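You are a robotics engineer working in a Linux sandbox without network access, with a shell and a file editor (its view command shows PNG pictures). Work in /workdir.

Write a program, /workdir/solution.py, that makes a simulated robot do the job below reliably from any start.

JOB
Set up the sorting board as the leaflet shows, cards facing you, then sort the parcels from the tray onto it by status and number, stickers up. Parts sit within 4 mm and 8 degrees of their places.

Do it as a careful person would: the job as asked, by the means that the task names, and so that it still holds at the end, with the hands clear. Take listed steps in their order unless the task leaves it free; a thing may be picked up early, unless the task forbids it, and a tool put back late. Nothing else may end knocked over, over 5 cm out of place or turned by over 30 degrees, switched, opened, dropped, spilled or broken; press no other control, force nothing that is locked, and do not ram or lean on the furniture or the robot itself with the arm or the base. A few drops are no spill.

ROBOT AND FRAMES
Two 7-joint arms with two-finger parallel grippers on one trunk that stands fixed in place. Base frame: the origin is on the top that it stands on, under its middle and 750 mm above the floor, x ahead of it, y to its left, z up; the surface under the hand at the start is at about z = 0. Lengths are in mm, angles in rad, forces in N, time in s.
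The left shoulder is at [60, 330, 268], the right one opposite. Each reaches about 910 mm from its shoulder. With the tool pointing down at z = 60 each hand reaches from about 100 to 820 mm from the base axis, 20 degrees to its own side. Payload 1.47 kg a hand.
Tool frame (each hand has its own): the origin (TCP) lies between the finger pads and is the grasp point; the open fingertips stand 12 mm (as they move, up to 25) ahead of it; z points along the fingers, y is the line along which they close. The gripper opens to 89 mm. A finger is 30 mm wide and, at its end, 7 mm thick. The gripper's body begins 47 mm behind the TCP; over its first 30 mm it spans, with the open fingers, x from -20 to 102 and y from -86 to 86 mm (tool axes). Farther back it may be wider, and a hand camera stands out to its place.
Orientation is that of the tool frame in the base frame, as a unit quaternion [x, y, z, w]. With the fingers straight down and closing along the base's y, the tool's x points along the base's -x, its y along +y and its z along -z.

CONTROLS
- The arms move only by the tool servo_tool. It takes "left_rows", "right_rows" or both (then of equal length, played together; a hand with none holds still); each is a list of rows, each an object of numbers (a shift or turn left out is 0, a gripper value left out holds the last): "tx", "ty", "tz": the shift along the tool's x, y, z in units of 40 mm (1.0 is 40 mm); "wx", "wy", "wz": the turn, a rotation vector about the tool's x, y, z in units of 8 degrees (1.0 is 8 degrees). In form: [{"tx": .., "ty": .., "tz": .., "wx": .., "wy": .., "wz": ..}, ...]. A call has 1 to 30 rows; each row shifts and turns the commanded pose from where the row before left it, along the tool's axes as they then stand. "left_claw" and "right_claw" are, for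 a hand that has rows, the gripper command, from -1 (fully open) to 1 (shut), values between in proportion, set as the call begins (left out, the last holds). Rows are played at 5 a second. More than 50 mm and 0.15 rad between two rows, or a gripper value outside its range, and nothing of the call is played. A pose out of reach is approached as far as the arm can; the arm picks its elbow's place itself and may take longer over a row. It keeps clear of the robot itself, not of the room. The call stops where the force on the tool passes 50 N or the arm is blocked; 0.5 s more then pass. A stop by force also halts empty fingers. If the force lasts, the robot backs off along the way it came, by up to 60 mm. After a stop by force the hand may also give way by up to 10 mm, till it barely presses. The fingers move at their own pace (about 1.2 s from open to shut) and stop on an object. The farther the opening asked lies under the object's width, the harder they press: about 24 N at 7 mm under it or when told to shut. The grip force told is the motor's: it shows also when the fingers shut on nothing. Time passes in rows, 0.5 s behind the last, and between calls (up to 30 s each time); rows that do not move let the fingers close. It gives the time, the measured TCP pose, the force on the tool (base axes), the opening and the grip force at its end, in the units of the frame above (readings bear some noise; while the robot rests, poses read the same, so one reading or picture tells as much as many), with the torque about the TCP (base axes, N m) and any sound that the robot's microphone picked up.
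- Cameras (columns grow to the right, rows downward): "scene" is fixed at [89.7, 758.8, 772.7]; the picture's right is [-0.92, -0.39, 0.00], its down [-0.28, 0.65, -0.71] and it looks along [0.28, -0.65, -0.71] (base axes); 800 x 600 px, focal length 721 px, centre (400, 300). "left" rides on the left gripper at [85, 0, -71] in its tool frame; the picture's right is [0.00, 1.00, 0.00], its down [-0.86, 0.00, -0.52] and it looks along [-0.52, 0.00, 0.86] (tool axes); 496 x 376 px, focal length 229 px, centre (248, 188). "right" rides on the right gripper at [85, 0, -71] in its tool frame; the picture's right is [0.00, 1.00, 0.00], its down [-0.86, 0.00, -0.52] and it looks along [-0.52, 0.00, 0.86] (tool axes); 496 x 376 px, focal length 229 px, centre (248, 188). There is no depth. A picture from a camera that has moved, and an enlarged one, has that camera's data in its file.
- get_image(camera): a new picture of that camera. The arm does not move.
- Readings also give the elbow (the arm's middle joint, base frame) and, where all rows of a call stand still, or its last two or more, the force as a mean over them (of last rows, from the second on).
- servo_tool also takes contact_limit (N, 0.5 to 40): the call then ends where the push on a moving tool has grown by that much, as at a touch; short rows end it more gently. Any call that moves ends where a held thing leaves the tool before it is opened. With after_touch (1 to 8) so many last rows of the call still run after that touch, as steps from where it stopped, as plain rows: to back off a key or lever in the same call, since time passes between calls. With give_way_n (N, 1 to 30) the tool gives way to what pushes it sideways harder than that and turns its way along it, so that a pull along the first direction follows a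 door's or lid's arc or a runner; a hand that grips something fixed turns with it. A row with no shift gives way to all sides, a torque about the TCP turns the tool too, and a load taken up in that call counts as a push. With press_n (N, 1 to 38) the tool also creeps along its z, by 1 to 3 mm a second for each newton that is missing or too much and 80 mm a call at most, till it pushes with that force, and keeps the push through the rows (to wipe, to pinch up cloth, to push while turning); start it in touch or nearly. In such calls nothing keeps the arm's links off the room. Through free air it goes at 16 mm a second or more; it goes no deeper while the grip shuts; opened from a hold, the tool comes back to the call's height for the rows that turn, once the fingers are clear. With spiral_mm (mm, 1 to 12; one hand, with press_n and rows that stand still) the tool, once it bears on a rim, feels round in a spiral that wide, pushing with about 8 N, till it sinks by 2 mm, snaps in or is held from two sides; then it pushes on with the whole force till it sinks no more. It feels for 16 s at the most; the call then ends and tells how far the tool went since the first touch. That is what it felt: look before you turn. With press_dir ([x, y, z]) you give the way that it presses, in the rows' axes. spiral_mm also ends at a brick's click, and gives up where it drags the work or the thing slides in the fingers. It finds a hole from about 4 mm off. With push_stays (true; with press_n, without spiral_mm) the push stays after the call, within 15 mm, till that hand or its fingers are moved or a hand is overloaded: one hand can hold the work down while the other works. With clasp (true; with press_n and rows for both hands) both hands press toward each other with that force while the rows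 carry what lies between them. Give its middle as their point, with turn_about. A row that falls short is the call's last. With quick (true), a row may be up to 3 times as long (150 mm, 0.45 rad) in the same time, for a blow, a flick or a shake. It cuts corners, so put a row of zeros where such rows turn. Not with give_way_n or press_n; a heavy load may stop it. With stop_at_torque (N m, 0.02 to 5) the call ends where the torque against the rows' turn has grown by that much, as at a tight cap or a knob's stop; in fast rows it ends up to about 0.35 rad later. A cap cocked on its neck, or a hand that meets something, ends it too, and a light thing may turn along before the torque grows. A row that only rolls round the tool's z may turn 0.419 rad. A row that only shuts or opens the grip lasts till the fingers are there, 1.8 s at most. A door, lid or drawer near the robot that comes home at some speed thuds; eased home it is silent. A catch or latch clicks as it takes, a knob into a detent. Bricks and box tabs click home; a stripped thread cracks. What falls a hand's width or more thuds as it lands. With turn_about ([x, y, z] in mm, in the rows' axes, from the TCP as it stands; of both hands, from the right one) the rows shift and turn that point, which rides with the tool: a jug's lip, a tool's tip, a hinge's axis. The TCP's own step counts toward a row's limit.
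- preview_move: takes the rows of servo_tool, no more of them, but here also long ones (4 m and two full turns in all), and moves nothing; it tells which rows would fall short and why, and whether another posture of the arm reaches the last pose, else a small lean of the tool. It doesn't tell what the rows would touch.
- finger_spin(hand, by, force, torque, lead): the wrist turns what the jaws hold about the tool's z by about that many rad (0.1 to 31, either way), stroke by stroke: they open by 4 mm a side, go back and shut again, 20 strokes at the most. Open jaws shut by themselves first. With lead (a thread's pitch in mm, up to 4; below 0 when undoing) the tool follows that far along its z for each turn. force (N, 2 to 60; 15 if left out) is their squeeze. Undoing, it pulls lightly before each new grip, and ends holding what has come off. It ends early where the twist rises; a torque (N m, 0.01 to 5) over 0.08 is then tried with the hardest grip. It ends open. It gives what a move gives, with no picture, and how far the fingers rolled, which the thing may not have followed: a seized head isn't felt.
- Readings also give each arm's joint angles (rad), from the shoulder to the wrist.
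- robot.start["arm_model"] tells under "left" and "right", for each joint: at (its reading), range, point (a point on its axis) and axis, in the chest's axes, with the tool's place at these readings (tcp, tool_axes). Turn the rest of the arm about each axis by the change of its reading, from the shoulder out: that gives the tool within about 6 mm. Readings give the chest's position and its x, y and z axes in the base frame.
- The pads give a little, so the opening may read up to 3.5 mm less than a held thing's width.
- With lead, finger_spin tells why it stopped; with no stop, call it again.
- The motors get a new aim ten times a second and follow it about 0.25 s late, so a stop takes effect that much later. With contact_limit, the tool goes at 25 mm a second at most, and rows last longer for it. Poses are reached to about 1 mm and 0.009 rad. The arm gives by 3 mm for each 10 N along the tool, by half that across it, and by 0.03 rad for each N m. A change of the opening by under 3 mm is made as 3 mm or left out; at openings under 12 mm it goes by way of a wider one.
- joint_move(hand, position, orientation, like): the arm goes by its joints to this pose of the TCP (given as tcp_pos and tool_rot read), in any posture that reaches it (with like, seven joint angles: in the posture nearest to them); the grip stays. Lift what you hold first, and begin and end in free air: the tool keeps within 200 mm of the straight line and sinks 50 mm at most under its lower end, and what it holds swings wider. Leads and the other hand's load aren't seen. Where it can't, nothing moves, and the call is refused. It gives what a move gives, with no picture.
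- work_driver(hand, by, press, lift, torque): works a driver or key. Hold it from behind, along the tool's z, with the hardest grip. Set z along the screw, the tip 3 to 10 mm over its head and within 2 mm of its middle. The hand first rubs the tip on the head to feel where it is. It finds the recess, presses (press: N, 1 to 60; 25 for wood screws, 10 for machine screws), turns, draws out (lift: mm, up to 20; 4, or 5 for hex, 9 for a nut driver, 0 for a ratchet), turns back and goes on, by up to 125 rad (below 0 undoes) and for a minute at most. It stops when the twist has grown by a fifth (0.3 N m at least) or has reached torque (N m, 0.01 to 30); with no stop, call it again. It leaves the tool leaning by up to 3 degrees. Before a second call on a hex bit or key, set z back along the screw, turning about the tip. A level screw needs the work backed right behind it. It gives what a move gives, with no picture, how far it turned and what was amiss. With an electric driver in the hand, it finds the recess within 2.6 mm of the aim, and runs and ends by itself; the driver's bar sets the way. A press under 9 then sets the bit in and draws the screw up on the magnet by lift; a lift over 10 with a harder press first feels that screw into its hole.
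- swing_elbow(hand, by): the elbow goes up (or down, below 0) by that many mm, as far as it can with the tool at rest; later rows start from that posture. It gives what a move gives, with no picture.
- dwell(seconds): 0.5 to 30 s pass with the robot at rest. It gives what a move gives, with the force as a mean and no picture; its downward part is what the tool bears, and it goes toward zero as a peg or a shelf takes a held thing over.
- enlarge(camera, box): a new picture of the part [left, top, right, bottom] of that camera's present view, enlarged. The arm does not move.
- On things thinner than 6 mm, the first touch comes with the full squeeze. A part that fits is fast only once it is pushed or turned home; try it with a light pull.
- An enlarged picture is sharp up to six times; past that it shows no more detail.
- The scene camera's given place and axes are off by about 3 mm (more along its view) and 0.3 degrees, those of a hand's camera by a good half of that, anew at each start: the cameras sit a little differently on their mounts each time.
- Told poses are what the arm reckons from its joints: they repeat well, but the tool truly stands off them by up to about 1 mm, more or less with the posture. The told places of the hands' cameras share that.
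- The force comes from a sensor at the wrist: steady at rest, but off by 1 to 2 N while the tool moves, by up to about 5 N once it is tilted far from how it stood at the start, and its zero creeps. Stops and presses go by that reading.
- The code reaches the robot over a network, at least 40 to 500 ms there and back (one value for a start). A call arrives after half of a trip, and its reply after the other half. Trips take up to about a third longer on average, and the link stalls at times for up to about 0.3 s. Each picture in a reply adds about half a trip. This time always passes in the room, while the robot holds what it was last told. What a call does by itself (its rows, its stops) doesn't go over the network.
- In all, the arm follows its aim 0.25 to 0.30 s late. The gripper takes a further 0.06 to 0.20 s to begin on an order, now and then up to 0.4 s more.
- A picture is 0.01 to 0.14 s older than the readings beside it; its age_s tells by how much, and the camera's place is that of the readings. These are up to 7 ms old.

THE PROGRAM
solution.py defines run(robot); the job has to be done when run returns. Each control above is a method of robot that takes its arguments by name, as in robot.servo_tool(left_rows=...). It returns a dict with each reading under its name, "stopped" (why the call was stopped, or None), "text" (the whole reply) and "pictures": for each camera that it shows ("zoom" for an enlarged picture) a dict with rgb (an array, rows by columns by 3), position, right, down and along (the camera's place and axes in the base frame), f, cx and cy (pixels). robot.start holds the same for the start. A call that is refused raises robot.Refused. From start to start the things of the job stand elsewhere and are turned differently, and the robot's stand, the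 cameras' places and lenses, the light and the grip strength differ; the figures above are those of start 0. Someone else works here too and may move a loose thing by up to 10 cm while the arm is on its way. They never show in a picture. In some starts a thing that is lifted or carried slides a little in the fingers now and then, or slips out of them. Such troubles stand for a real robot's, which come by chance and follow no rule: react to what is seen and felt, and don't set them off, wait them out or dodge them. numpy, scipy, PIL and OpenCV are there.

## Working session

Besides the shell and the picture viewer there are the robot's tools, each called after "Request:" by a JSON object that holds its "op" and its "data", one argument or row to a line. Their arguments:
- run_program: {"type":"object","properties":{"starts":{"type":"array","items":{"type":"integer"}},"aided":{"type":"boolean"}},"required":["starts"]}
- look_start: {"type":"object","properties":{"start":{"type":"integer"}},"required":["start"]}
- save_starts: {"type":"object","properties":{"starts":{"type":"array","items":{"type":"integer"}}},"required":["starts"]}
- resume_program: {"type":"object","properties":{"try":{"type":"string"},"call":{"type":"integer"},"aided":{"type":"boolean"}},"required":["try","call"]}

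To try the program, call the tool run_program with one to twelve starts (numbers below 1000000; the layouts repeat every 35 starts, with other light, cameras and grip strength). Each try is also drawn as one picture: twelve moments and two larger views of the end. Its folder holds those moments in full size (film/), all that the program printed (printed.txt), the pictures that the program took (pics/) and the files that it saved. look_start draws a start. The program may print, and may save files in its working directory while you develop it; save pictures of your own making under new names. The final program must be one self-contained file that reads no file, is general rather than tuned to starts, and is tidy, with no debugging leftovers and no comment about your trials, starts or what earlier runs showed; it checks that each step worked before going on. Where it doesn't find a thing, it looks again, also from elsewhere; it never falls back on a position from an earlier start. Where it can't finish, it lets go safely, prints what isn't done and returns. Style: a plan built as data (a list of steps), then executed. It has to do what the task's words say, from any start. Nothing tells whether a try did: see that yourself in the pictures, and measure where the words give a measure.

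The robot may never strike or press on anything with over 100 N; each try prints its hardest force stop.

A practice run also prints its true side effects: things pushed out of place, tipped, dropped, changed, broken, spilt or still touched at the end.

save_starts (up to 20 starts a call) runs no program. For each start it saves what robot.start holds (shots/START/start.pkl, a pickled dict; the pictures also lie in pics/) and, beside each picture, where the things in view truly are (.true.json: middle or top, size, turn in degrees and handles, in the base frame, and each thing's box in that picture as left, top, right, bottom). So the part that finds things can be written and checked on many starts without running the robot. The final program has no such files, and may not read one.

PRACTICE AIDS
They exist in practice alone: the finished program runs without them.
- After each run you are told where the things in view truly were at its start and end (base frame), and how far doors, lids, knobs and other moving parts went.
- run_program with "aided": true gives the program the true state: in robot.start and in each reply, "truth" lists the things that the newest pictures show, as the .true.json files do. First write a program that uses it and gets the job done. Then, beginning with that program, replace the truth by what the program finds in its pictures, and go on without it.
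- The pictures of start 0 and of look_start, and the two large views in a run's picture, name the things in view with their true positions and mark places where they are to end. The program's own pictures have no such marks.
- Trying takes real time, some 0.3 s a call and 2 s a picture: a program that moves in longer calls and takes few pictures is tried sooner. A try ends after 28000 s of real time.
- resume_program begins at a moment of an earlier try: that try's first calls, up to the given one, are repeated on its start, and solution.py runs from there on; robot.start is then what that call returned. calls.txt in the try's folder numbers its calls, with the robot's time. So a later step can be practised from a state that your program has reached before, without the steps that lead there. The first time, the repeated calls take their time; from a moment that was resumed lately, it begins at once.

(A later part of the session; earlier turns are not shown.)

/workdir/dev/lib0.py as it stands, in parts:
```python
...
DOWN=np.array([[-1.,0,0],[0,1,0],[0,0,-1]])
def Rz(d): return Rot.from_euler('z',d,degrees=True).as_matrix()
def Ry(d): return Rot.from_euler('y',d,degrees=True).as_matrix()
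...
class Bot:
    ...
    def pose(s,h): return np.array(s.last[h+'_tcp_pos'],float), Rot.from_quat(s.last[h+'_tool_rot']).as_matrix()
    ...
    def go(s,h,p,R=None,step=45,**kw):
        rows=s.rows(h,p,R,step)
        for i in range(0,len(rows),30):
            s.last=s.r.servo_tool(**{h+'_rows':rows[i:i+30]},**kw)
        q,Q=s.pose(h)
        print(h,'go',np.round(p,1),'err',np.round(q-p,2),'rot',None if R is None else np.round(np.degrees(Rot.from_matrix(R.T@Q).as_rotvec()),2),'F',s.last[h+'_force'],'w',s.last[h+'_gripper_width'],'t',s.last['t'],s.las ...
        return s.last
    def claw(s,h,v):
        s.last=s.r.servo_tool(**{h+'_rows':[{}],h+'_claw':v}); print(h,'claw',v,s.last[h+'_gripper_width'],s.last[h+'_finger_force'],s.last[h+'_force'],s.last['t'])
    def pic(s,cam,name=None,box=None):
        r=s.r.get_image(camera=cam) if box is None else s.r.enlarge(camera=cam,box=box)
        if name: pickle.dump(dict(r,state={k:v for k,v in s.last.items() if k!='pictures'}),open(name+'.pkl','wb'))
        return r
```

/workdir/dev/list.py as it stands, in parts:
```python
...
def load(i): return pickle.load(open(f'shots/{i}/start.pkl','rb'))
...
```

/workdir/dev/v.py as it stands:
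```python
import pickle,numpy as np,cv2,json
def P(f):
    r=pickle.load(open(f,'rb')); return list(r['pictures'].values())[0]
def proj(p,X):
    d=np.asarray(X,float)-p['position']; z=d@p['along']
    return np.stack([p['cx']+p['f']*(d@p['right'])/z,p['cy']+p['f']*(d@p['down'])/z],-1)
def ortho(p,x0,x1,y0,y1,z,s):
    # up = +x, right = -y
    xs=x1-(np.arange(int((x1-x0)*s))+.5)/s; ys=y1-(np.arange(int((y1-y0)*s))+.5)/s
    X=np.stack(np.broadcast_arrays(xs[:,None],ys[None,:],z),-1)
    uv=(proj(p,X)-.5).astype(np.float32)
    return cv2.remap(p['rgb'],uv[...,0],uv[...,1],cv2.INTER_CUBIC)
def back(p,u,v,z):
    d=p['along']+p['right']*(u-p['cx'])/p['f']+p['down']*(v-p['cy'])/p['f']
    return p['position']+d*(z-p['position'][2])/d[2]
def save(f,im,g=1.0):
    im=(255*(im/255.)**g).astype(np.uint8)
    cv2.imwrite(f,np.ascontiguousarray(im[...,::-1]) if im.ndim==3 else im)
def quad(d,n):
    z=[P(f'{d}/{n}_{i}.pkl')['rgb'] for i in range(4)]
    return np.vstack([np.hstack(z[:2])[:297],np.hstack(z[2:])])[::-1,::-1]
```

View /workdir/dev/a.png

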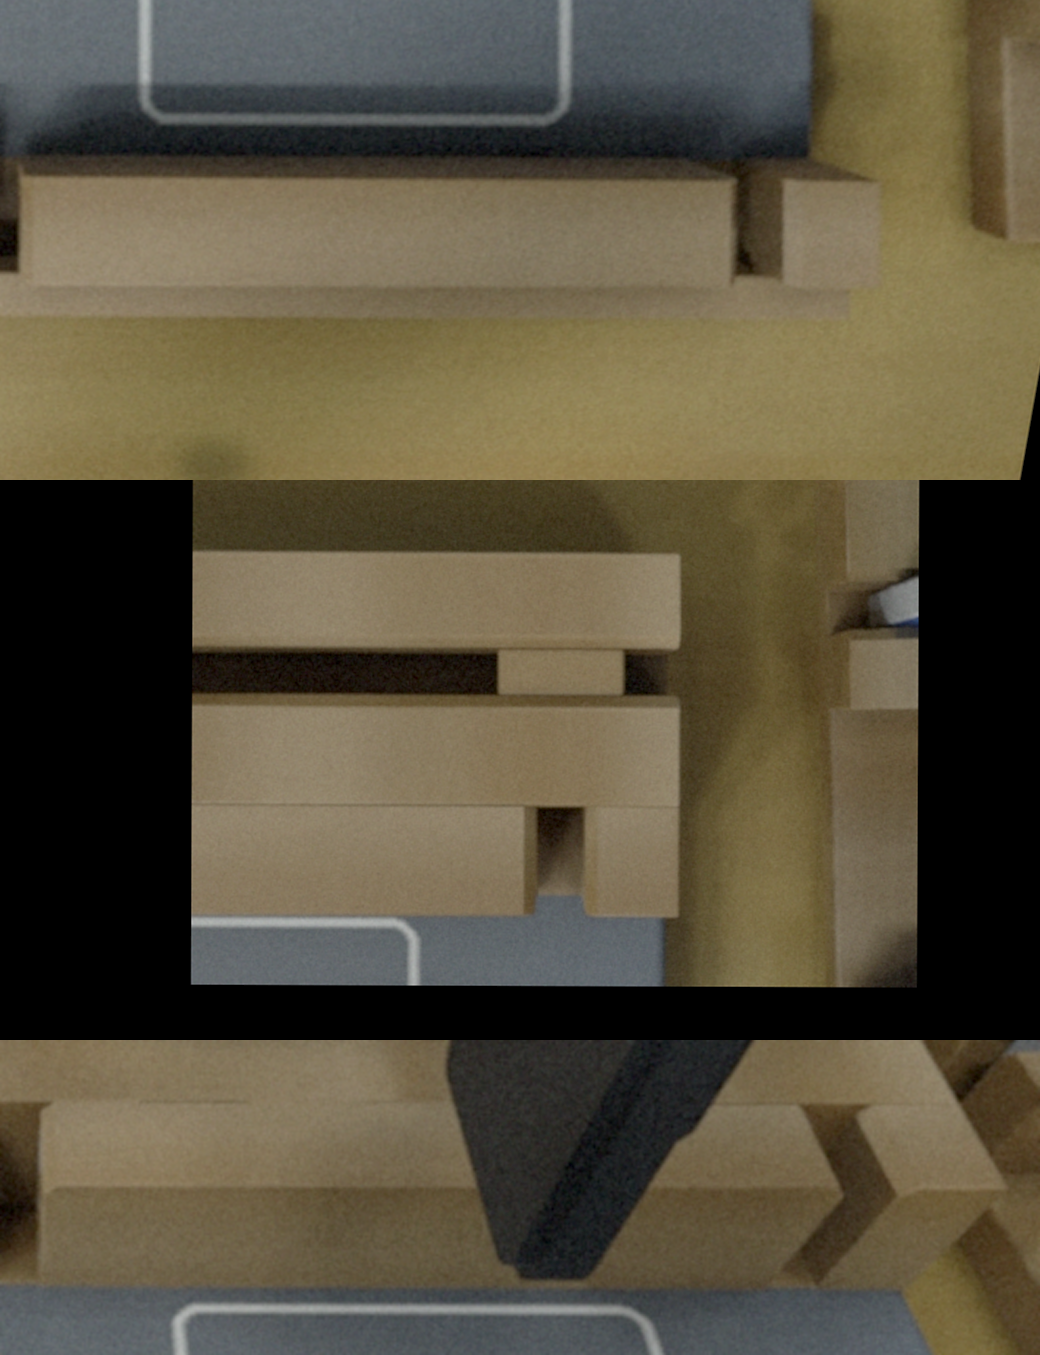

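View /workdir/runs/006_start46/pics/000_scene.png

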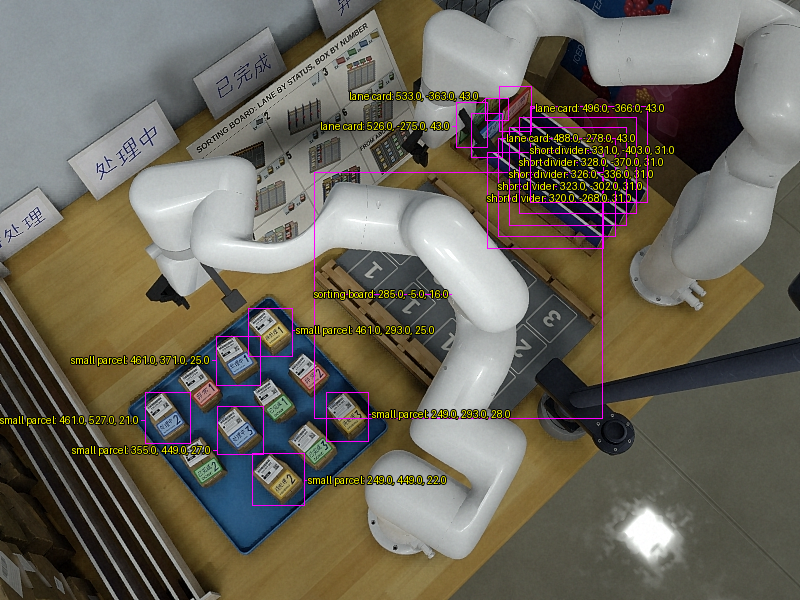

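```bash
cd /workdir; cat > dev/cal1.py <<'E'
import sys; sys.path.insert(0,'dev')
from v import *
import glob
from scipy.optimize import least_squares
from scipy.spatial.transform import Rotation as Rot
from scipy.ndimage import gaussian_filter1d as G
d='runs/005_start16'
pts=[];nrm=[]
for v in (150,50,-50,-150):
    for u in (72,-12,-96):
        for s in (-1,1):
            for a in (-28,-14,0,14,28): pts.append((u+a,v+s*29.5)); nrm.append((0,1))
            for a in (-18,0,18): pts.append((u+s*38.5,v+a)); nrm.append((1,0))
pts=np.array(pts);nrm=np.array(nrm,float)
def measure(p,c):
    t=np.arange(-5,5.01,.1); al=np.arange(-5,5.1,.5)
    tan=nrm[:,::-1]
    X=pts[:,None,None]+nrm[:,None,None]*t[None,:,None,None]+tan[:,None,None]*al[None,None,:,None]+c
    X=np.concatenate([X,np.full(X.shape[:-1]+(1,),12.)],-1)
    uv=(proj(p,X)-.5).astype(np.float32)
    g=p['rgb'].astype(np.float32).mean(2)
    v=cv2.remap(g,uv[...,0].reshape(len(pts),-1),uv[...,1].reshape(len(pts),-1),cv2.INTER_CUBIC,borderValue=np.nan).reshape(X.shape[:-1]).mean(2)
    out=[]
    for i in range(len(pts)):
        if np.isnan(v[i]).any(): continue
        s=G(v[i],5); k=s.argmax()
        if k<25 or k>75: continue
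        l,r=s[k-25],s[k+25]
        if s[k]<1.15*max(l,r) or abs(l-r)>.2*(s[k]-l): continue
        k2=k+.5*(s[k-1]-s[k+1])/(s[k-1]-2*s[k]+s[k+1])
        q=pts[i]+c+nrm[i]*(-5+.1*k2)
        out.append((i,*proj(p,[*q,12])))
    return np.array(out)
V=[]
for f in sorted(glob.glob(d+'/*.pkl')):
    if 'tray' in f: continue
    p=P(f); m=measure(p,np.array([350,5.]))
    if len(m)>3: V.append((f,p,m))
def res(x,V,split=False):
    out=[]
    for f,p,m in V:
        i=m[:,0].astype(int); a=(m[:,1]-p['cx']+x[11])/p['f']; b=(m[:,2]-p['cy']+x[11])/p['f']
        k=1+x[9]+x[10]*(a*a+b*b)
        R=np.stack([p['right'],p['down'],p['along']],1)
        dd=np.stack([a*k,b*k,np.ones_like(a)],1)@(R@Rot.from_rotvec(x[6:9]).as_matrix()).T
        o=p['position']+R@x[3:6]
        X=o+dd*((12-o[2])/dd[:,2])[:,None]
        q=(X[:,:2]-x[:2])@np.array([[np.cos(x[2]),-np.sin(x[2])],[np.sin(x[2]),np.cos(x[2])]])
        out.append(((q-pts[i])*nrm[i]).sum(1))
    return out if split else np.concatenate(out)
np.set_printoptions(precision=4,suppress=True,linewidth=150)
for name,W in (('all',V),('plain',[v for v in V if v[1]['f']<230]),('zoom',[v for v in V if v[1]['f']>230])):
    r=least_squares(lambda x:np.r_[res(x,W),x[3:6]/20,x[11]*.01],np.r_[350,5,np.zeros(10)],loss='soft_l1',f_scale=.2,x_scale='jac')
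    print(name,r.x,np.std(r.fun))
# per picture free pose
for v in V:
    if len(v[2])<40: continue
    r=least_squares(lambda y:np.r_[res(np.r_[350,5,0,y[:6],0,y[6],0],[v]),y[:3]/100],np.zeros(7),loss='soft_l1',f_scale=.2,x_scale='jac')
    print(v[0][-12:],len(v[2]),r.x,np.median(abs(r.fun)))
    if 'board.pkl' in v[0]:
        i=v[2][:,0].astype(int); key=(pts[i]*nrm[i]).sum(1)+1000*nrm[i,0]
        print([(k,round(np.median(r.fun[:len(i)][key==k]),2)) for k in np.unique(key).tolist()])
E
python3 dev/cal1.py
```

```text
all [ 350.9546 -115.0002   -0.0013 -119.2565   -0.5693   -0.0368   -0.0021   -0.0017   -0.0038   -0.0007    0.0033   -0.1092] 0.35395261769741837
plain [ 349.6898 -144.4781   -0.0023 -148.3732   -1.3572   -0.8493   -0.0019   -0.0014   -0.0026   -0.0032    0.0028   -0.5225] 0.4564795089392558
zoom [350.8848 -15.5915  -0.0003 -20.0537  -1.6362   0.5705  -0.0042  -0.0029  -0.0051   0.0012   0.0053   1.139 ] 0.23483490381553457
16/board.pkl 175 [ 0.5978 -1.0231 -0.2746 -0.003  -0.0021 -0.0044  0.0005] 0.1096782328323691
[(-179.5, np.float64(0.07)), (-120.5, np.float64(-0.05)), (-79.5, np.float64(0.05)), (-20.5, np.float64(-0.02)), (20.5, np.float64(-0.02)), (79.5, np.float64(0.04)), (120.5, np.float64(-0.04)), (179.5, np.float64(0.01)), (942.5, np.float64(-0.01)), (949.5, np.float64(-0.01)), (1026.5, np.float64(0.02)), (1033.5, np.float64(0.01)), (1110.5, np.float64(-0.05))]
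/board_0.pkl 44 [ 1.0353 -0.4824  0.1011 -0.0006 -0.0029 -0.0052 -0.0007] 0.010077622619917292
/board_1.pkl 44 [ 0.958  -0.6317 -0.1133 -0.0007 -0.0024 -0.005  -0.0004] 0.013393479124999885
/board_2.pkl 51 [ 0.6462 -0.9615 -0.3849 -0.0018 -0.001  -0.0051  0.0013] 0.014140037050683674
/board_3.pkl 51 [ 1.8493 -1.0188 -0.4358 -0.0021 -0.0054 -0.0048  0.0028] 0.014727233764034509
rt16/far.pkl 57 [ 1.4126 -1.4408 -0.4717 -0.0015 -0.0016 -0.006   0.0002] 0.019222791532733652
t16/near.pkl 103 [ 0.4804 -1.478  -0.3759 -0.0003 -0.0019 -0.0057  0.0002] 0.018147507966794763
t16/rack.pkl 82 [ 1.3541 -1.6511 -0.0637 -0.0019 -0.0031 -0.0042  0.002 ] 0.06520051390748449
t16/slot.pkl 44 [ 1.143  -1.7266 -0.6223 -0.0023 -0.0011 -0.0055 -0.0004] 0.012273918262280858
```

```bash
cd /workdir; cat dev/lib0.py > solution.py; cat >> solution.py <<'E'
def run(robot):
    b=Bot(robot)
    b.go('right',[340,-200,300],Rz(-90)@DOWN)
    b.go('right',[340,-60,150],Rz(-180)@DOWN)
    def show(tag):
        p,R=b.pose('right'); print(tag,p,np.round(np.degrees(Rot.from_matrix(R@(Rz(180)@DOWN).T).as_rotvec()),2),b.last['t'],b.last['right_force'])
    show('arr')
    for i in range(3): b.last=robot.dwell(seconds=.5); show('dwell')
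    for i in range(3): b.last=robot.servo_tool(right_rows=[{}]); show('zero')
    for i in range(3): b.last=robot.servo_tool(right_rows=[{'ty':.3/40},{}]); show('y.3')
    for i in range(3): b.last=robot.servo_tool(right_rows=[{'ty':-1/40},{}]); show('y-1')
    for i in range(3): b.last=robot.servo_tool(right_rows=[{'wz':.2/8},{}]); show('w.2')
    for i in range(3): b.last=robot.servo_tool(right_rows=[{'tz':10/40},{}]); show('z10')
    b.last=robot.servo_tool(right_rows=[{'tz':20/40}],contact_limit=3); show('z20c')
    b.last=robot.servo_tool(right_rows=[{'tz':-1},{},{}]); show('z-40')
    print(b.last['text'])
    b.go('right',[340,-60,150],Rz(-90)@DOWN)
    b.go('left',[340,250,250],Rz(-90)@DOWN)
    R=Rz(-90)@Ry(-59)@DOWN
    b.go('left',np.array([340,250,200])-R@[85,0,-71],R)
    b.pic('left','g_all')
    for w in (89,66,50,20,5):
        b.claw('right',1-w/44.5); b.pic('left',f'g{w}',[166,126,330,250]); b.pic('right',f'own{w}')
    b.go('right',[340,-60,150],Rz(-180)@DOWN)
    b.pic('left','g_side',[104,50,392,268])
    print(robot.preview_move(right_rows=[{'tx':15}])['text'])
    r=robot.swing_elbow(hand='right',by=100); print(r['text'][:900]); b.last=r
    b.claw('right',1)
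    b.go('right',[260,5,100],Rz(-180)@DOWN)
    b.go('right',[260,5,50],Rz(-180)@DOWN)
    b.go('right',[260,5,25],Rz(-180)@DOWN,step=2,contact_limit=3); print(b.last['text'][:200])
    b.last=robot.dwell(seconds=.5); show('touch')
    b.go('right',[260,5,42],Rz(-180)@DOWN)
    for x in range(232,205,-3):
        b.go('right',[x,5,42],Rz(-180)@DOWN)
    b.go('right',[260,5,100],Rz(-180)@DOWN)
E
```

```text
(no output)
```

Request:
{"op": "run_program", "data": {
  "starts": [16]
}}

```text
start 16: the program ran to its end; ended at 60 s after 61 calls; force stops 0; side effects: none; picture: runs/007_start16/film.png
truly, at the start (base frame, mm): sorting board middle [350.0, 5.0, 16.0], turned -90.0 degrees; short divider middle [338.0, -260.0, 31.0], turned -88.0 degrees; short divider middle [339.0, -294.0, 31.0], turned -88.0 degrees; short divider middle [340.0, -328.0, 31.0], turned -88.0 degrees; short divider middle [341.0, -362.0, 31.0], turned -88.0 degrees; short divider middle [342.0, -396.0, 31.0], turned -88.0 degrees; lane card middle [546.0, -366.0, 43.0], turned -88.0 degrees; lane card middle [506.0, -280.0, 43.0], turned -88.0 degrees; lane card middle [544.0, -278.0, 43.0], turned -88.0 degrees; lane card middle [508.0, -368.0, 43.0], turned -88.0 degrees; small parcel middle [461.0, 293.0, 25.0], turned -91.0 degrees; small parcel middle [249.0, 449.0, 22.0], turned -86.0 degrees; small parcel middle [249.0, 293.0, 28.0], turned -91.0 degrees; small parcel middle [461.0, 371.0, 25.0], turned -94.0 degrees; small parcel middle [461.0, 527.0, 21.0], turned -93.0 degrees; small parcel middle [355.0, 449.0, 27.0], turned -88.0 degrees
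truly, at the end (base frame, mm): sorting board middle [332.0, 5.0, 16.0], turned -90.0 degrees; short divider middle [338.0, -260.0, 31.0], turned -88.0 degrees; short divider middle [339.0, -294.0, 31.0], turned -88.0 degrees; short divider middle [340.0, -328.0, 31.0], turned -88.0 degrees; short divider middle [341.0, -362.0, 31.0], turned -88.0 degrees; short divider middle [342.0, -396.0, 31.0], turned -88.0 degrees; lane card middle [546.0, -366.0, 43.0], turned -88.0 degrees; lane card middle [506.0, -280.0, 43.0], turned -88.0 degrees; lane card middle [544.0, -278.0, 43.0], turned -88.0 degrees; lane card middle [508.0, -368.0, 43.0], turned -88.0 degrees; small parcel middle [461.0, 293.0, 25.0], turned -91.0 degrees; small parcel middle [249.0, 449.0, 22.0], turned -86.0 degrees; small parcel middle [249.0, 293.0, 28.0], turned -91.0 degrees; small parcel middle [461.0, 371.0, 25.0], turned -94.0 degrees; small parcel middle [461.0, 527.0, 21.0], turned -93.0 degrees; small parcel middle [355.0, 449.0, 27.0], turned -88.0 degrees
w 0.0 t 46.7 None [0.927, -0.049, 0.106, 2.505, 0.014, 0.688, 1.019]
right go [260   5  50] err [ 0.8 -0.8 -0.2] rot [-0.    0.23  0.34] F [-0.2, -0.1, -0.5] w 0.0 t 47.7 None [0.918, 0.084, 0.11, 2.541, -0.024, 0.517, 1.054]
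right go [260   5  25] err [-0.5 -0.2 13.9] rot [0.11 0.23 0.46] F [-0.1, -0.4, 0.5] w 0.0 t 49.8 stopped in row 8 (right hand): the force on the tool changed by as much as was asked; the commanded pose now lies on the row's line, as far along as the tool got [0.92, 0.115, 0.112, 2.545, -0.031, 0.48, 1.065]
t: 49.8
left_tcp_pos: [339.2, 240.3, 249.4]
left_tool_rot: [0.706, 0.707, -0.031, 0.032]
left_force: [0.1, 0.1, 0.0]
left_wrist_torque: [-0.01, 0.02, 0.0]
left_gripper_width: 88.9
left_finger_force: 0
touch [259.5   4.9  39. ] [ 0.11 -0.23 -0.46] 50.9 [-0.3, -0.3, 0.1]
right go [260   5  42] err [-0.3 -0.2  0.2] rot [ 0.11 -0.34 -0.34] F [-0.1, -0.1, -0.1] w 0.0 t 51.7 None [0.913, 0.108, 0.115, 2.541, -0.016, 0.494, 1.035]
right go [232   5  42] err [ 0.5  0.6 -0.4] rot [-0.46  0.34  0.23] F [-0.2, 0.1, -0.1] w 0.0 t 52.5 None [0.953, 0.077, 0.141, 2.583, -0.04, 0.487, 1.134]
right go [229   5  42] err [0.1 0.  0.1] rot [ 0.11 -0.34 -0.34] F [0.0, 0.2, 0.0] w 0.0 t 53.3 None [0.949, 0.068, 0.148, 2.594, -0.012, 0.482, 1.103]
right go [226   5  42] err [0.  0.  0.2] rot [0.11 0.34 0.11] F [0.1, -0.2, -0.1] w 0.0 t 54.1 None [0.958, 0.063, 0.152, 2.602, -0.028, 0.473, 1.134]
right go [223   5  42] err [ 2.6 -0.2  0.3] rot [0.23 0.   0.34] F [5.8, -0.7, -1.1] w 0.0 t 54.9 None [0.956, 0.061, 0.152, 2.602, -0.016, 0.475, 1.127]
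right go [220   5  42] err [2.6 0.1 1.4] rot [-0.    0.46  0.23] F [9.6, -0.9, 1.0] w 0.0 t 55.8 None [0.963, 0.056, 0.155, 2.606, -0.037, 0.478, 1.154]
right go [217   5  42] err [0.1 1.  0.5] rot [0.23 0.   0.11] F [9.1, -0.6, 1.3] w 0.0 t 56.6 None [0.967, 0.052, 0.162, 2.613, -0.014, 0.473, 1.143]
right go [214   5  42] err [0.9 0.8 0.8] rot [ 0.23  0.11 -0.34] F [10.7, 0.0, 2.0] w 0.0 t 57.4 None [0.97, 0.051, 0.166, 2.616, -0.017, 0.473, 1.145]
right go [211   5  42] err [-0.4 -0.2  0. ] rot [-0.34 -0.34  0.11] F [10.5, 0.4, 1.7] w 0.0 t 58.2 None [0.976, 0.051, 0.169, 2.615, -0.014, 0.485, 1.159]
right go [208   5  42] err [-0.8 -0.3 -0.5] rot [-0.11  0.23  0.  ] F [9.7, -0.1, 1.7] w 0.0 t 59.0 None [0.981, 0.045, 0.175, 2.627, -0.024, 0.469, 1.176]
right go [260   5 100] err [-4.7 -1.3 -3.6] rot [-0.34 -0.57 -0.46] F [-0.2, -0.4, 0.0] w 0.0 t 60.0 None [0.913, -0.047, 0.127, 2.513, 0.019, 0.684, 1.016]
```

```bash
cd /workdir; grep -v -E "^(left_|chest|right_(tool|wrist|grip|fing|force))" runs/007_start16/printed.txt | head -52 | cut -c1-260; python3 -c "
import sys; sys.path.insert(0,'dev')
from v import *
d='runs/007_start16'
def side(n):
    r=pickle.load(open(f'{d}/{n}.pkl','rb')); p=P(f'{d}/{n}.pkl'); t=np.array(r['state']['right_tcp_pos'])
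    xs=np.arange(-120,120,.5)+t[0]; zs=t[2]+np.arange(200,-40,-.5)
    X=np.stack(np.broadcast_arrays(xs[None,:],t[1],zs[:,None]),-1); uv=(proj(p,X)-.5).astype(np.float32)
    im=cv2.remap(p['rgb'],uv[...,0],uv[...,1],cv2.INTER_CUBIC); im[::40,::3]=(255,255,0); im[::3,::40]=(255,255,0); im[400,:]=(255,0,0); im[:,240]=(255,0,0); return im
save('dev/a.png',np.vstack([np.hstack([side(n) for n in ('g_all','g_side','g89')]),np.hstack([side(n) for n in ('g66','g50','g20')])[160:]]),.5)
"
```

```text
right go [ 340 -200  300] err [ 0.2 -0.1 -0.4] rot [-0.08  0.08  0.  ] F [0.3, 0.2, 0.2] w 88.9 t 3.0 None [0.99, -0.656, -0.415, 2.358, -0.253, 1.4, -0.874]
right go [340 -60 150] err [-0.5 -0.2 -0.3] rot [-0.23 -0.46  0.  ] F [-0.1, 0.0, 0.2] w 88.9 t 6.0 None [0.834, -0.157, -0.066, 2.45, -0.01, 0.855, 0.775]
arr [339.5 -60.2 149.7] [-0.23  0.46  0.  ] 6.0 [-0.1, 0.0, 0.2]
dwell [339.3 -60.4 149.5] [-0.11  0.46  0.23] 7.1 [0.1, 0.0, 0.2]
dwell [339.4 -60.3 149.6] [-0.11  0.46  0.23] 8.2 [0.0, -0.2, 0.0]
dwell [339.4 -60.3 149.6] [-0.11  0.46  0.23] 9.2 [0.0, -0.2, 0.2]
zero [339.3 -60.3 149.6] [-0.11  0.46  0.23] 10.1 [0.1, 0.0, 0.0]
zero [339.4 -60.3 149.6] [-0.11  0.46  0.23] 10.9 [-0.2, -0.2, 0.3]
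zero [339.4 -60.3 149.6] [-0.11  0.46  0.23] 11.7 [-0.1, -0.1, -0.1]
y.3 [339.3 -60.3 149.6] [-0.11  0.46  0.23] 12.7 [0.1, 0.1, 0.2]
y.3 [339.3 -60.3 149.6] [-0.11  0.46  0.23] 13.7 [-0.1, 0.1, 0.2]
y.3 [339.3 -60.3 149.6] [-0.11  0.46  0.23] 14.7 [-0.1, -0.1, 0.3]
y-1 [339.3 -60.3 149.6] [-0.11  0.46  0.23] 15.7 [0.1, 0.0, 0.2]
y-1 [339.4 -59.4 149.8] [-0.11  0.46  0.23] 16.8 [-0.1, -0.2, -0.1]
y-1 [339.3 -58.2 149.7] [-0.11  0.46  0.23] 17.8 [-0.1, 0.0, 0.2]
w.2 [339.3 -58.  149.7] [-0.11  0.23 -0.11] 18.8 [0.0, 0.1, 0.1]
w.2 [339.3 -57.9 149.7] [-0.11  0.23 -0.11] 19.8 [0.0, 0.0, 0.1]
w.2 [339.3 -57.9 149.6] [-0.11  0.23 -0.57] 20.8 [-0.2, 0.0, -0.2]
z10 [339.2 -58.1 139.3] [-0.11  0.23 -0.57] 21.8 [-0.2, 0.1, 0.2]
z10 [338.7 -57.6 129.4] [-0.11  0.23 -0.57] 22.8 [-0.2, 0.1, 0.2]
z10 [339.4 -58.3 119.6] [-0.11  0.23 -0.57] 23.8 [-0.1, -0.2, -0.2]
z20c [339.4 -58.3  99.7] [-0.11  0.23 -0.57] 25.2 [0.0, 0.2, -0.1]
z-40 [339.  -57.8 139.6] [-0.11  0.23 -0.57] 26.4 [0.1, -0.2, -0.1]
t: 26.4
right_tcp_pos: [339.0, -57.8, 139.6]
right_mean force: [-0.15, -0.54, 0.45]
right_joint angles: [0.824, -0.136, -0.051, 2.463, -0.009, 0.817, 0.789]
right_elbow: [70.1, -323.0, 565.0]
right joints allow a turn about the tool's z of: [2.269, -3.84]
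right go [340 -60 150] err [ 0.3 -0.3  0.4] rot [-0.41 -0.08  0.  ] F [0.0, -0.2, -0.1] w 88.9 t 29.5 None [0.983, -0.166, -0.211, 2.457, -0.054, 0.845, -0.761]
left go [340 250 250] err [ 0.  -0.7 -0.2] rot [0.   0.   0.16] F [0.1, 0.2, -0.3] w 88.9 t 32.6 None [2.4, -1.955, -0.599, 2.353, -1.087, 2.512, -3.061]
left go [340.  145.4 236.3] err [-0.9  94.74 13.01] rot [-1.100e-01  5.389e+01 -3.000e-02] F [0.1, 0.2, 0.2] w 88.9 t 33.4 None [2.416, -2.021, -0.559, 2.375, -1.108, 2.485, -3.061]
right claw -1.0 88.9 0.0 [-0.1, -0.4, 0.0] 34.3
right claw -0.4831460674157304 65.9 0.1 [-0.4, -0.2, -0.2] 35.8
right claw -0.12359550561797761 50.0 0.0 [-0.5, -0.1, 0.0] 37.2
right claw 0.550561797752809 20.2 0.0 [-0.3, 0.0, -0.1] 38.5
right claw 0.8876404494382022 4.0 0.1 [-0.4, -0.2, 0.0] 40.0
right go [340 -60 150] err [ 0.5 -0.5  0.2] rot [ 0.11 -0.23  0.  ] F [-0.1, -0.2, -0.1] w 4.0 t 43.2 None [0.819, -0.159, -0.054, 2.452, -0.007, 0.85, 0.77]
right hand would fall short: row 1 (row 1: the arm is stretched; short by 223.0 mm and 0.0 rad; no clear posture reaches the last pose from here)
t: 44.3
right_tcp_pos: [340.4, -60.5, 150.2]
right_joint angles: [0.819, -0.159, -0.054, 2.452, -0.007, 0.85, 0.766]
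right_elbow: [65.9, -327.9, 566.0]
right hand out of reach, approached as far as the arm can: row 1
right claw 1 0.0 23.4 [-0.1, 0.0, -0.1] 45.3
right go [260   5 100] err [-0.2  0.9  0.1] rot [ 0.   -0.23 -0.23] F [-0.2, 0.2, -0.1] w 0.0 t 46.7 None [0.927, -0.049, 0.106, 2.505, 0.014, 0.688, 1.019]
right go [260   5  50] err [ 0.8 -0.8 -0.2] rot [-0.    0.23  0.34] F [-0.2, -0.1, -0.5] w 0.0 t 47.7 None [0.918, 0.084, 0.11, 2.541, -0.024, 0.517, 1.054]
right go [260   5  25] err [-0.5 -0.2 13.9] rot [0.11 0.23 0.46] F [-0.1, -0.4, 0.5] w 0.0 t 49.8 stopped in row 8 (right hand): the force on the tool changed by as much as was asked; the commanded pose now lies on the row's line, as far along as the tool got 
t: 49.8
touch [259.5   4.9  39. ] [ 0.11 -0.23 -0.46] 50.9 [-0.3, -0.3, 0.1]
right go [260   5  42] err [-0.3 -0.2  0.2] rot [ 0.11 -0.34 -0.34] F [-0.1, -0.1, -0.1] w 0.0 t 51.7 None [0.913, 0.108, 0.115, 2.541, -0.016, 0.494, 1.035]
right go [232   5  42] err [ 0.5  0.6 -0.4] rot [-0.46  0.34  0.23] F [-0.2, 0.1, -0.1] w 0.0 t 52.5 None [0.953, 0.077, 0.141, 2.583, -0.04, 0.487, 1.134]
```

View /workdir/dev/a.png

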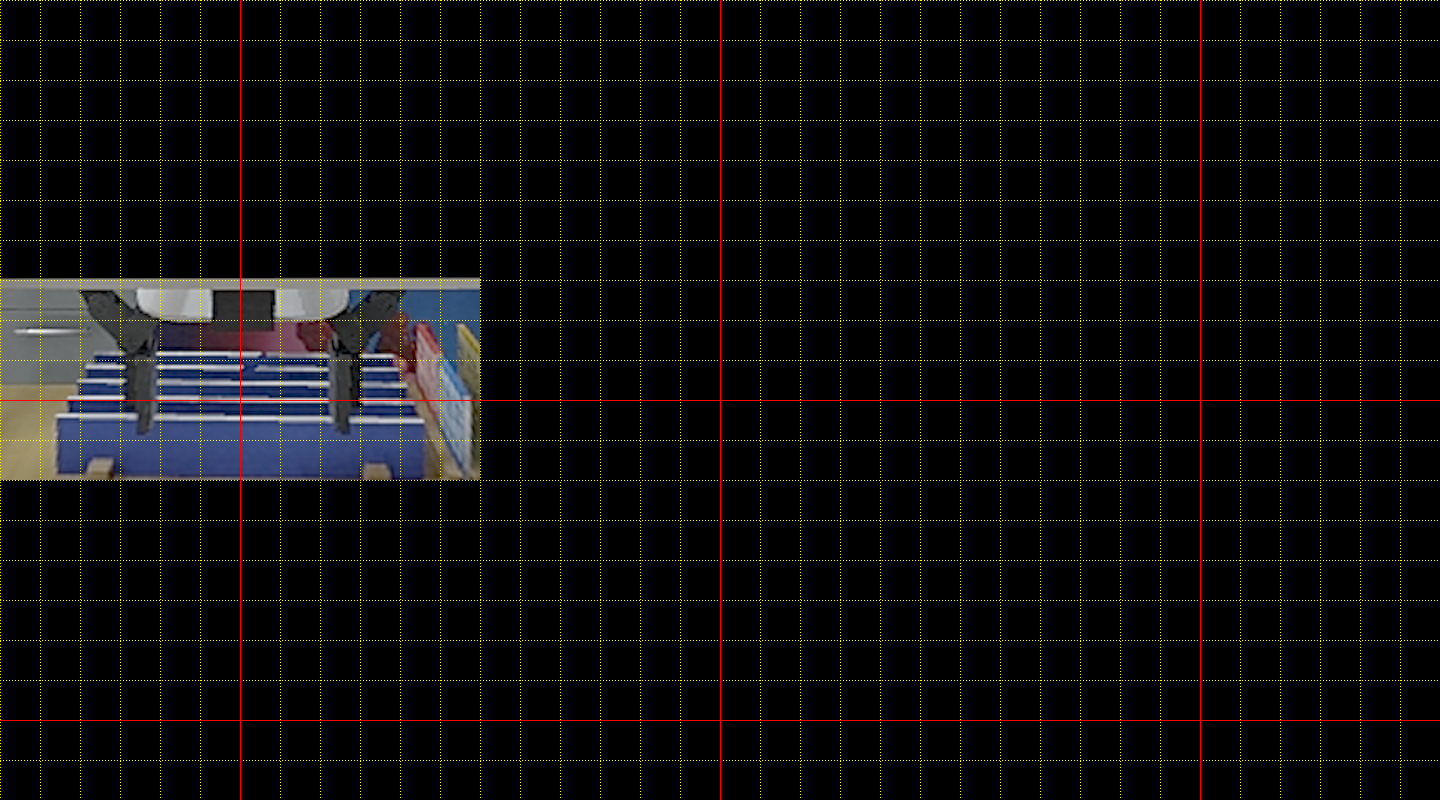

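```bash
cd /workdir; mkdir -p dev/src; cat > dev/src/00_head.py <<'E'
"""Sets up the sorting board and sorts the parcels onto it."""

from dataclasses import dataclass, replace
from itertools import product

import cv2
import numpy as np
from scipy.ndimage import gaussian_filter1d
from scipy.optimize import least_squares
from scipy.spatial.transform import Rotation

E
cat > dev/src/10_geom.py <<'E'

# ---------------------------------------------------------------- poses

def frame(x=0.0, y=0.0, z=0.0, yaw=0.0, pitch=0.0, roll=0.0):
    """A pose as a 4 x 4 matrix, from mm and degrees."""
    pose = np.eye(4)
    pose[:3, :3] = Rotation.from_euler("ZYX", [yaw, pitch, roll], degrees=True).as_matrix()
    pose[:3, 3] = x, y, z
    return pose


def inverse(pose):
    return np.linalg.inv(pose)


def apply(pose, points):
    return np.asarray(points, float) @ pose[:3, :3].T + pose[:3, 3]


def yaw_of(pose):
    """The heading of a pose, taken from its y axis so that pitch leaves it alone."""
    return np.degrees(np.arctan2(-pose[0, 1], pose[1, 1]))


def tilt_of(pose):
    return np.degrees(np.arccos(np.clip(pose[2, 2], -1, 1)))


def wrap(degrees):
    return (degrees + 180) % 360 - 180


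def gap(a, b):
    """How far two poses lie apart: mm and degrees."""
    turn = Rotation.from_matrix(a[:3, :3].T @ b[:3, :3]).magnitude()
    return np.linalg.norm(a[:3, 3] - b[:3, 3]), np.degrees(turn)


def at_height(pose, z):
    return frame(z=z - pose[2, 3]) @ pose


def grid(xs, ys, z=0.0):
    return np.stack(np.broadcast_arrays(np.asarray(xs)[:, None], np.asarray(ys)[None, :], z), -1)

E
cat > dev/src/50_arm.py <<'E'

# ---------------------------------------------------------------- arms

# A hand's pose is kept upright: z out of the back of the hand, x toward its camera.
FLIP = frame(roll=180)
CAMERA_IN_HAND = np.array([85.0, 0.0, 71.0])
FULL_OPENING = 89.0


class Arm:
    def __init__(self, rig, side):
        self.rig, self.side = rig, side
        self.sign = 1 if side == "left" else -1
        self.shoulder = np.array([60.0, 330.0 * self.sign, 268.0])
        self.aim = self.pose

    def reading(self, name):
        return self.rig.state[f"{self.side}_{name}"]

    @property
    def pose(self):
        tool = frame(*self.reading("tcp_pos"))
        tool[:3, :3] = Rotation.from_quat(self.reading("tool_rot")).as_matrix()
        return tool @ FLIP

    def bearing(self, pose):
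        x, y, _ = pose[:3, 3] - self.shoulder
        return np.degrees(np.arctan2(y, x))

    def twist(self, pose):
        return wrap(yaw_of(pose) - self.bearing(pose))

    def path(self, goals, step):
        poses, start = [], self.aim
        wrist = self.sign * np.degrees(self.reading("joint angles")[6])
        twist = wrist + wrap(self.twist(start) - wrist)
        for goal in goals:
            turn = self.twist(goal) - twist + self.bearing(goal) - self.bearing(start)
            lean = Rotation.from_matrix((inverse(frame(yaw=turn) @ start) @ goal)[:3, :3]).as_rotvec()
            shift = goal[:3, 3] - start[:3, 3]
            count = int(max(np.linalg.norm(shift) / step, (abs(turn) + np.degrees(np.linalg.norm(lean))) / 8.4)) + 1
            for share in np.arange(1, count + 1) / count:
                pose = frame(yaw=turn * share) @ start
                pose[:3, :3] = pose[:3, :3] @ Rotation.from_rotvec(lean * share).as_matrix()
                pose[:3, 3] = start[:3, 3] + shift * share
                poses.append(pose)
            start, twist = goal, self.twist(goal)
        return poses

    def move(self, *goals, step=40.0, settle=0, **options):
        poses = self.path(goals, step) + [goals[-1]] * settle
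        for first in range(0, len(poses), 30):
            rows = []
            for pose in poses[first:first + 30]:
                change = inverse(self.aim @ FLIP) @ pose @ FLIP
                values = [*change[:3, 3] / 40, *Rotation.from_matrix(change[:3, :3]).as_rotvec(degrees=True) / 8]
                rows.append(dict(zip(("tx", "ty", "tz", "wx", "wy", "wz"), map(float, values))))
                self.aim = pose
            self.rig.state = self.rig.robot.servo_tool(**{f"{self.side}_rows": rows}, **options)
E
cat > dev/t_survey.py <<'E'
import pickle
class Rig:
    def __init__(s,robot): s.robot=robot; s.state=robot.start
def eye(x,y,z,yaw=0,pitch=31):
    return frame(x,y,z,yaw,pitch)@frame(*-CAMERA_IN_HAND)
def run(robot):
    rig=Rig(robot); L,R=Arm(rig,'left'),Arm(rig,'right')
    T=robot.start['truth']; B=T[0]['centre']; D=T[3]['centre']; P=[t for t in T if t['name']=='small parcel']
    def go(a,*g):
        a.move(*g,settle=2); print(a.side,np.round(gap(a.pose,g[-1]),1),rig.state['stopped'],a.reading('joint angles'),a.reading('elbow'))
    def pic(a,name,box=None):
        r=robot.get_image(camera=a.side) if box is None else robot.enlarge(camera=a.side,box=box)
        pickle.dump(dict(r,state={k:v for k,v in rig.state.items() if k!='pictures'}),open(name+'.pkl','wb'))
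    def quad(a,name):
        pic(a,name)
        for i,bx in enumerate([[0,0,248,188],[248,0,496,188],[0,150,248,338],[248,150,496,338]]): pic(a,f'{name}_{i}',bx)
    for a in (L,R):
        go(a,at_height(a.aim,360),frame(380,330*a.sign,360))
        rig.state=robot.swing_elbow(hand=a.side,by=200); print(a.reading('joint angles'),a.reading('elbow'),np.round(gap(a.pose,a.aim),1))
    go(L,eye(430,350,480)); quad(L,'L')
    go(R,eye(400,-80,480)); quad(R,'RB')
    go(R,eye(470,D[1],400)); quad(R,'R')
    go(R,eye(D[0]+90,D[1],260,yaw=90)); pic(R,'cards')
    go(R,eye(D[0]+187,D[1],260,yaw=90)); pic(R,'cards2')
    for i in (3,0):
        c=P[i]['centre']
        go(L,eye(c[0],c[1],230)); pic(L,f'P{i}',[166,126,330,250])
    go(L,frame(c[0],c[1],95)); pic(L,'hover')
    go(L,eye(c[0]-106,c[1]+39,230)); pic(L,'PM',[124,94,372,282])
E
cat dev/src/*.py dev/t_survey.py > solution.py
```

```text
(no output)
```

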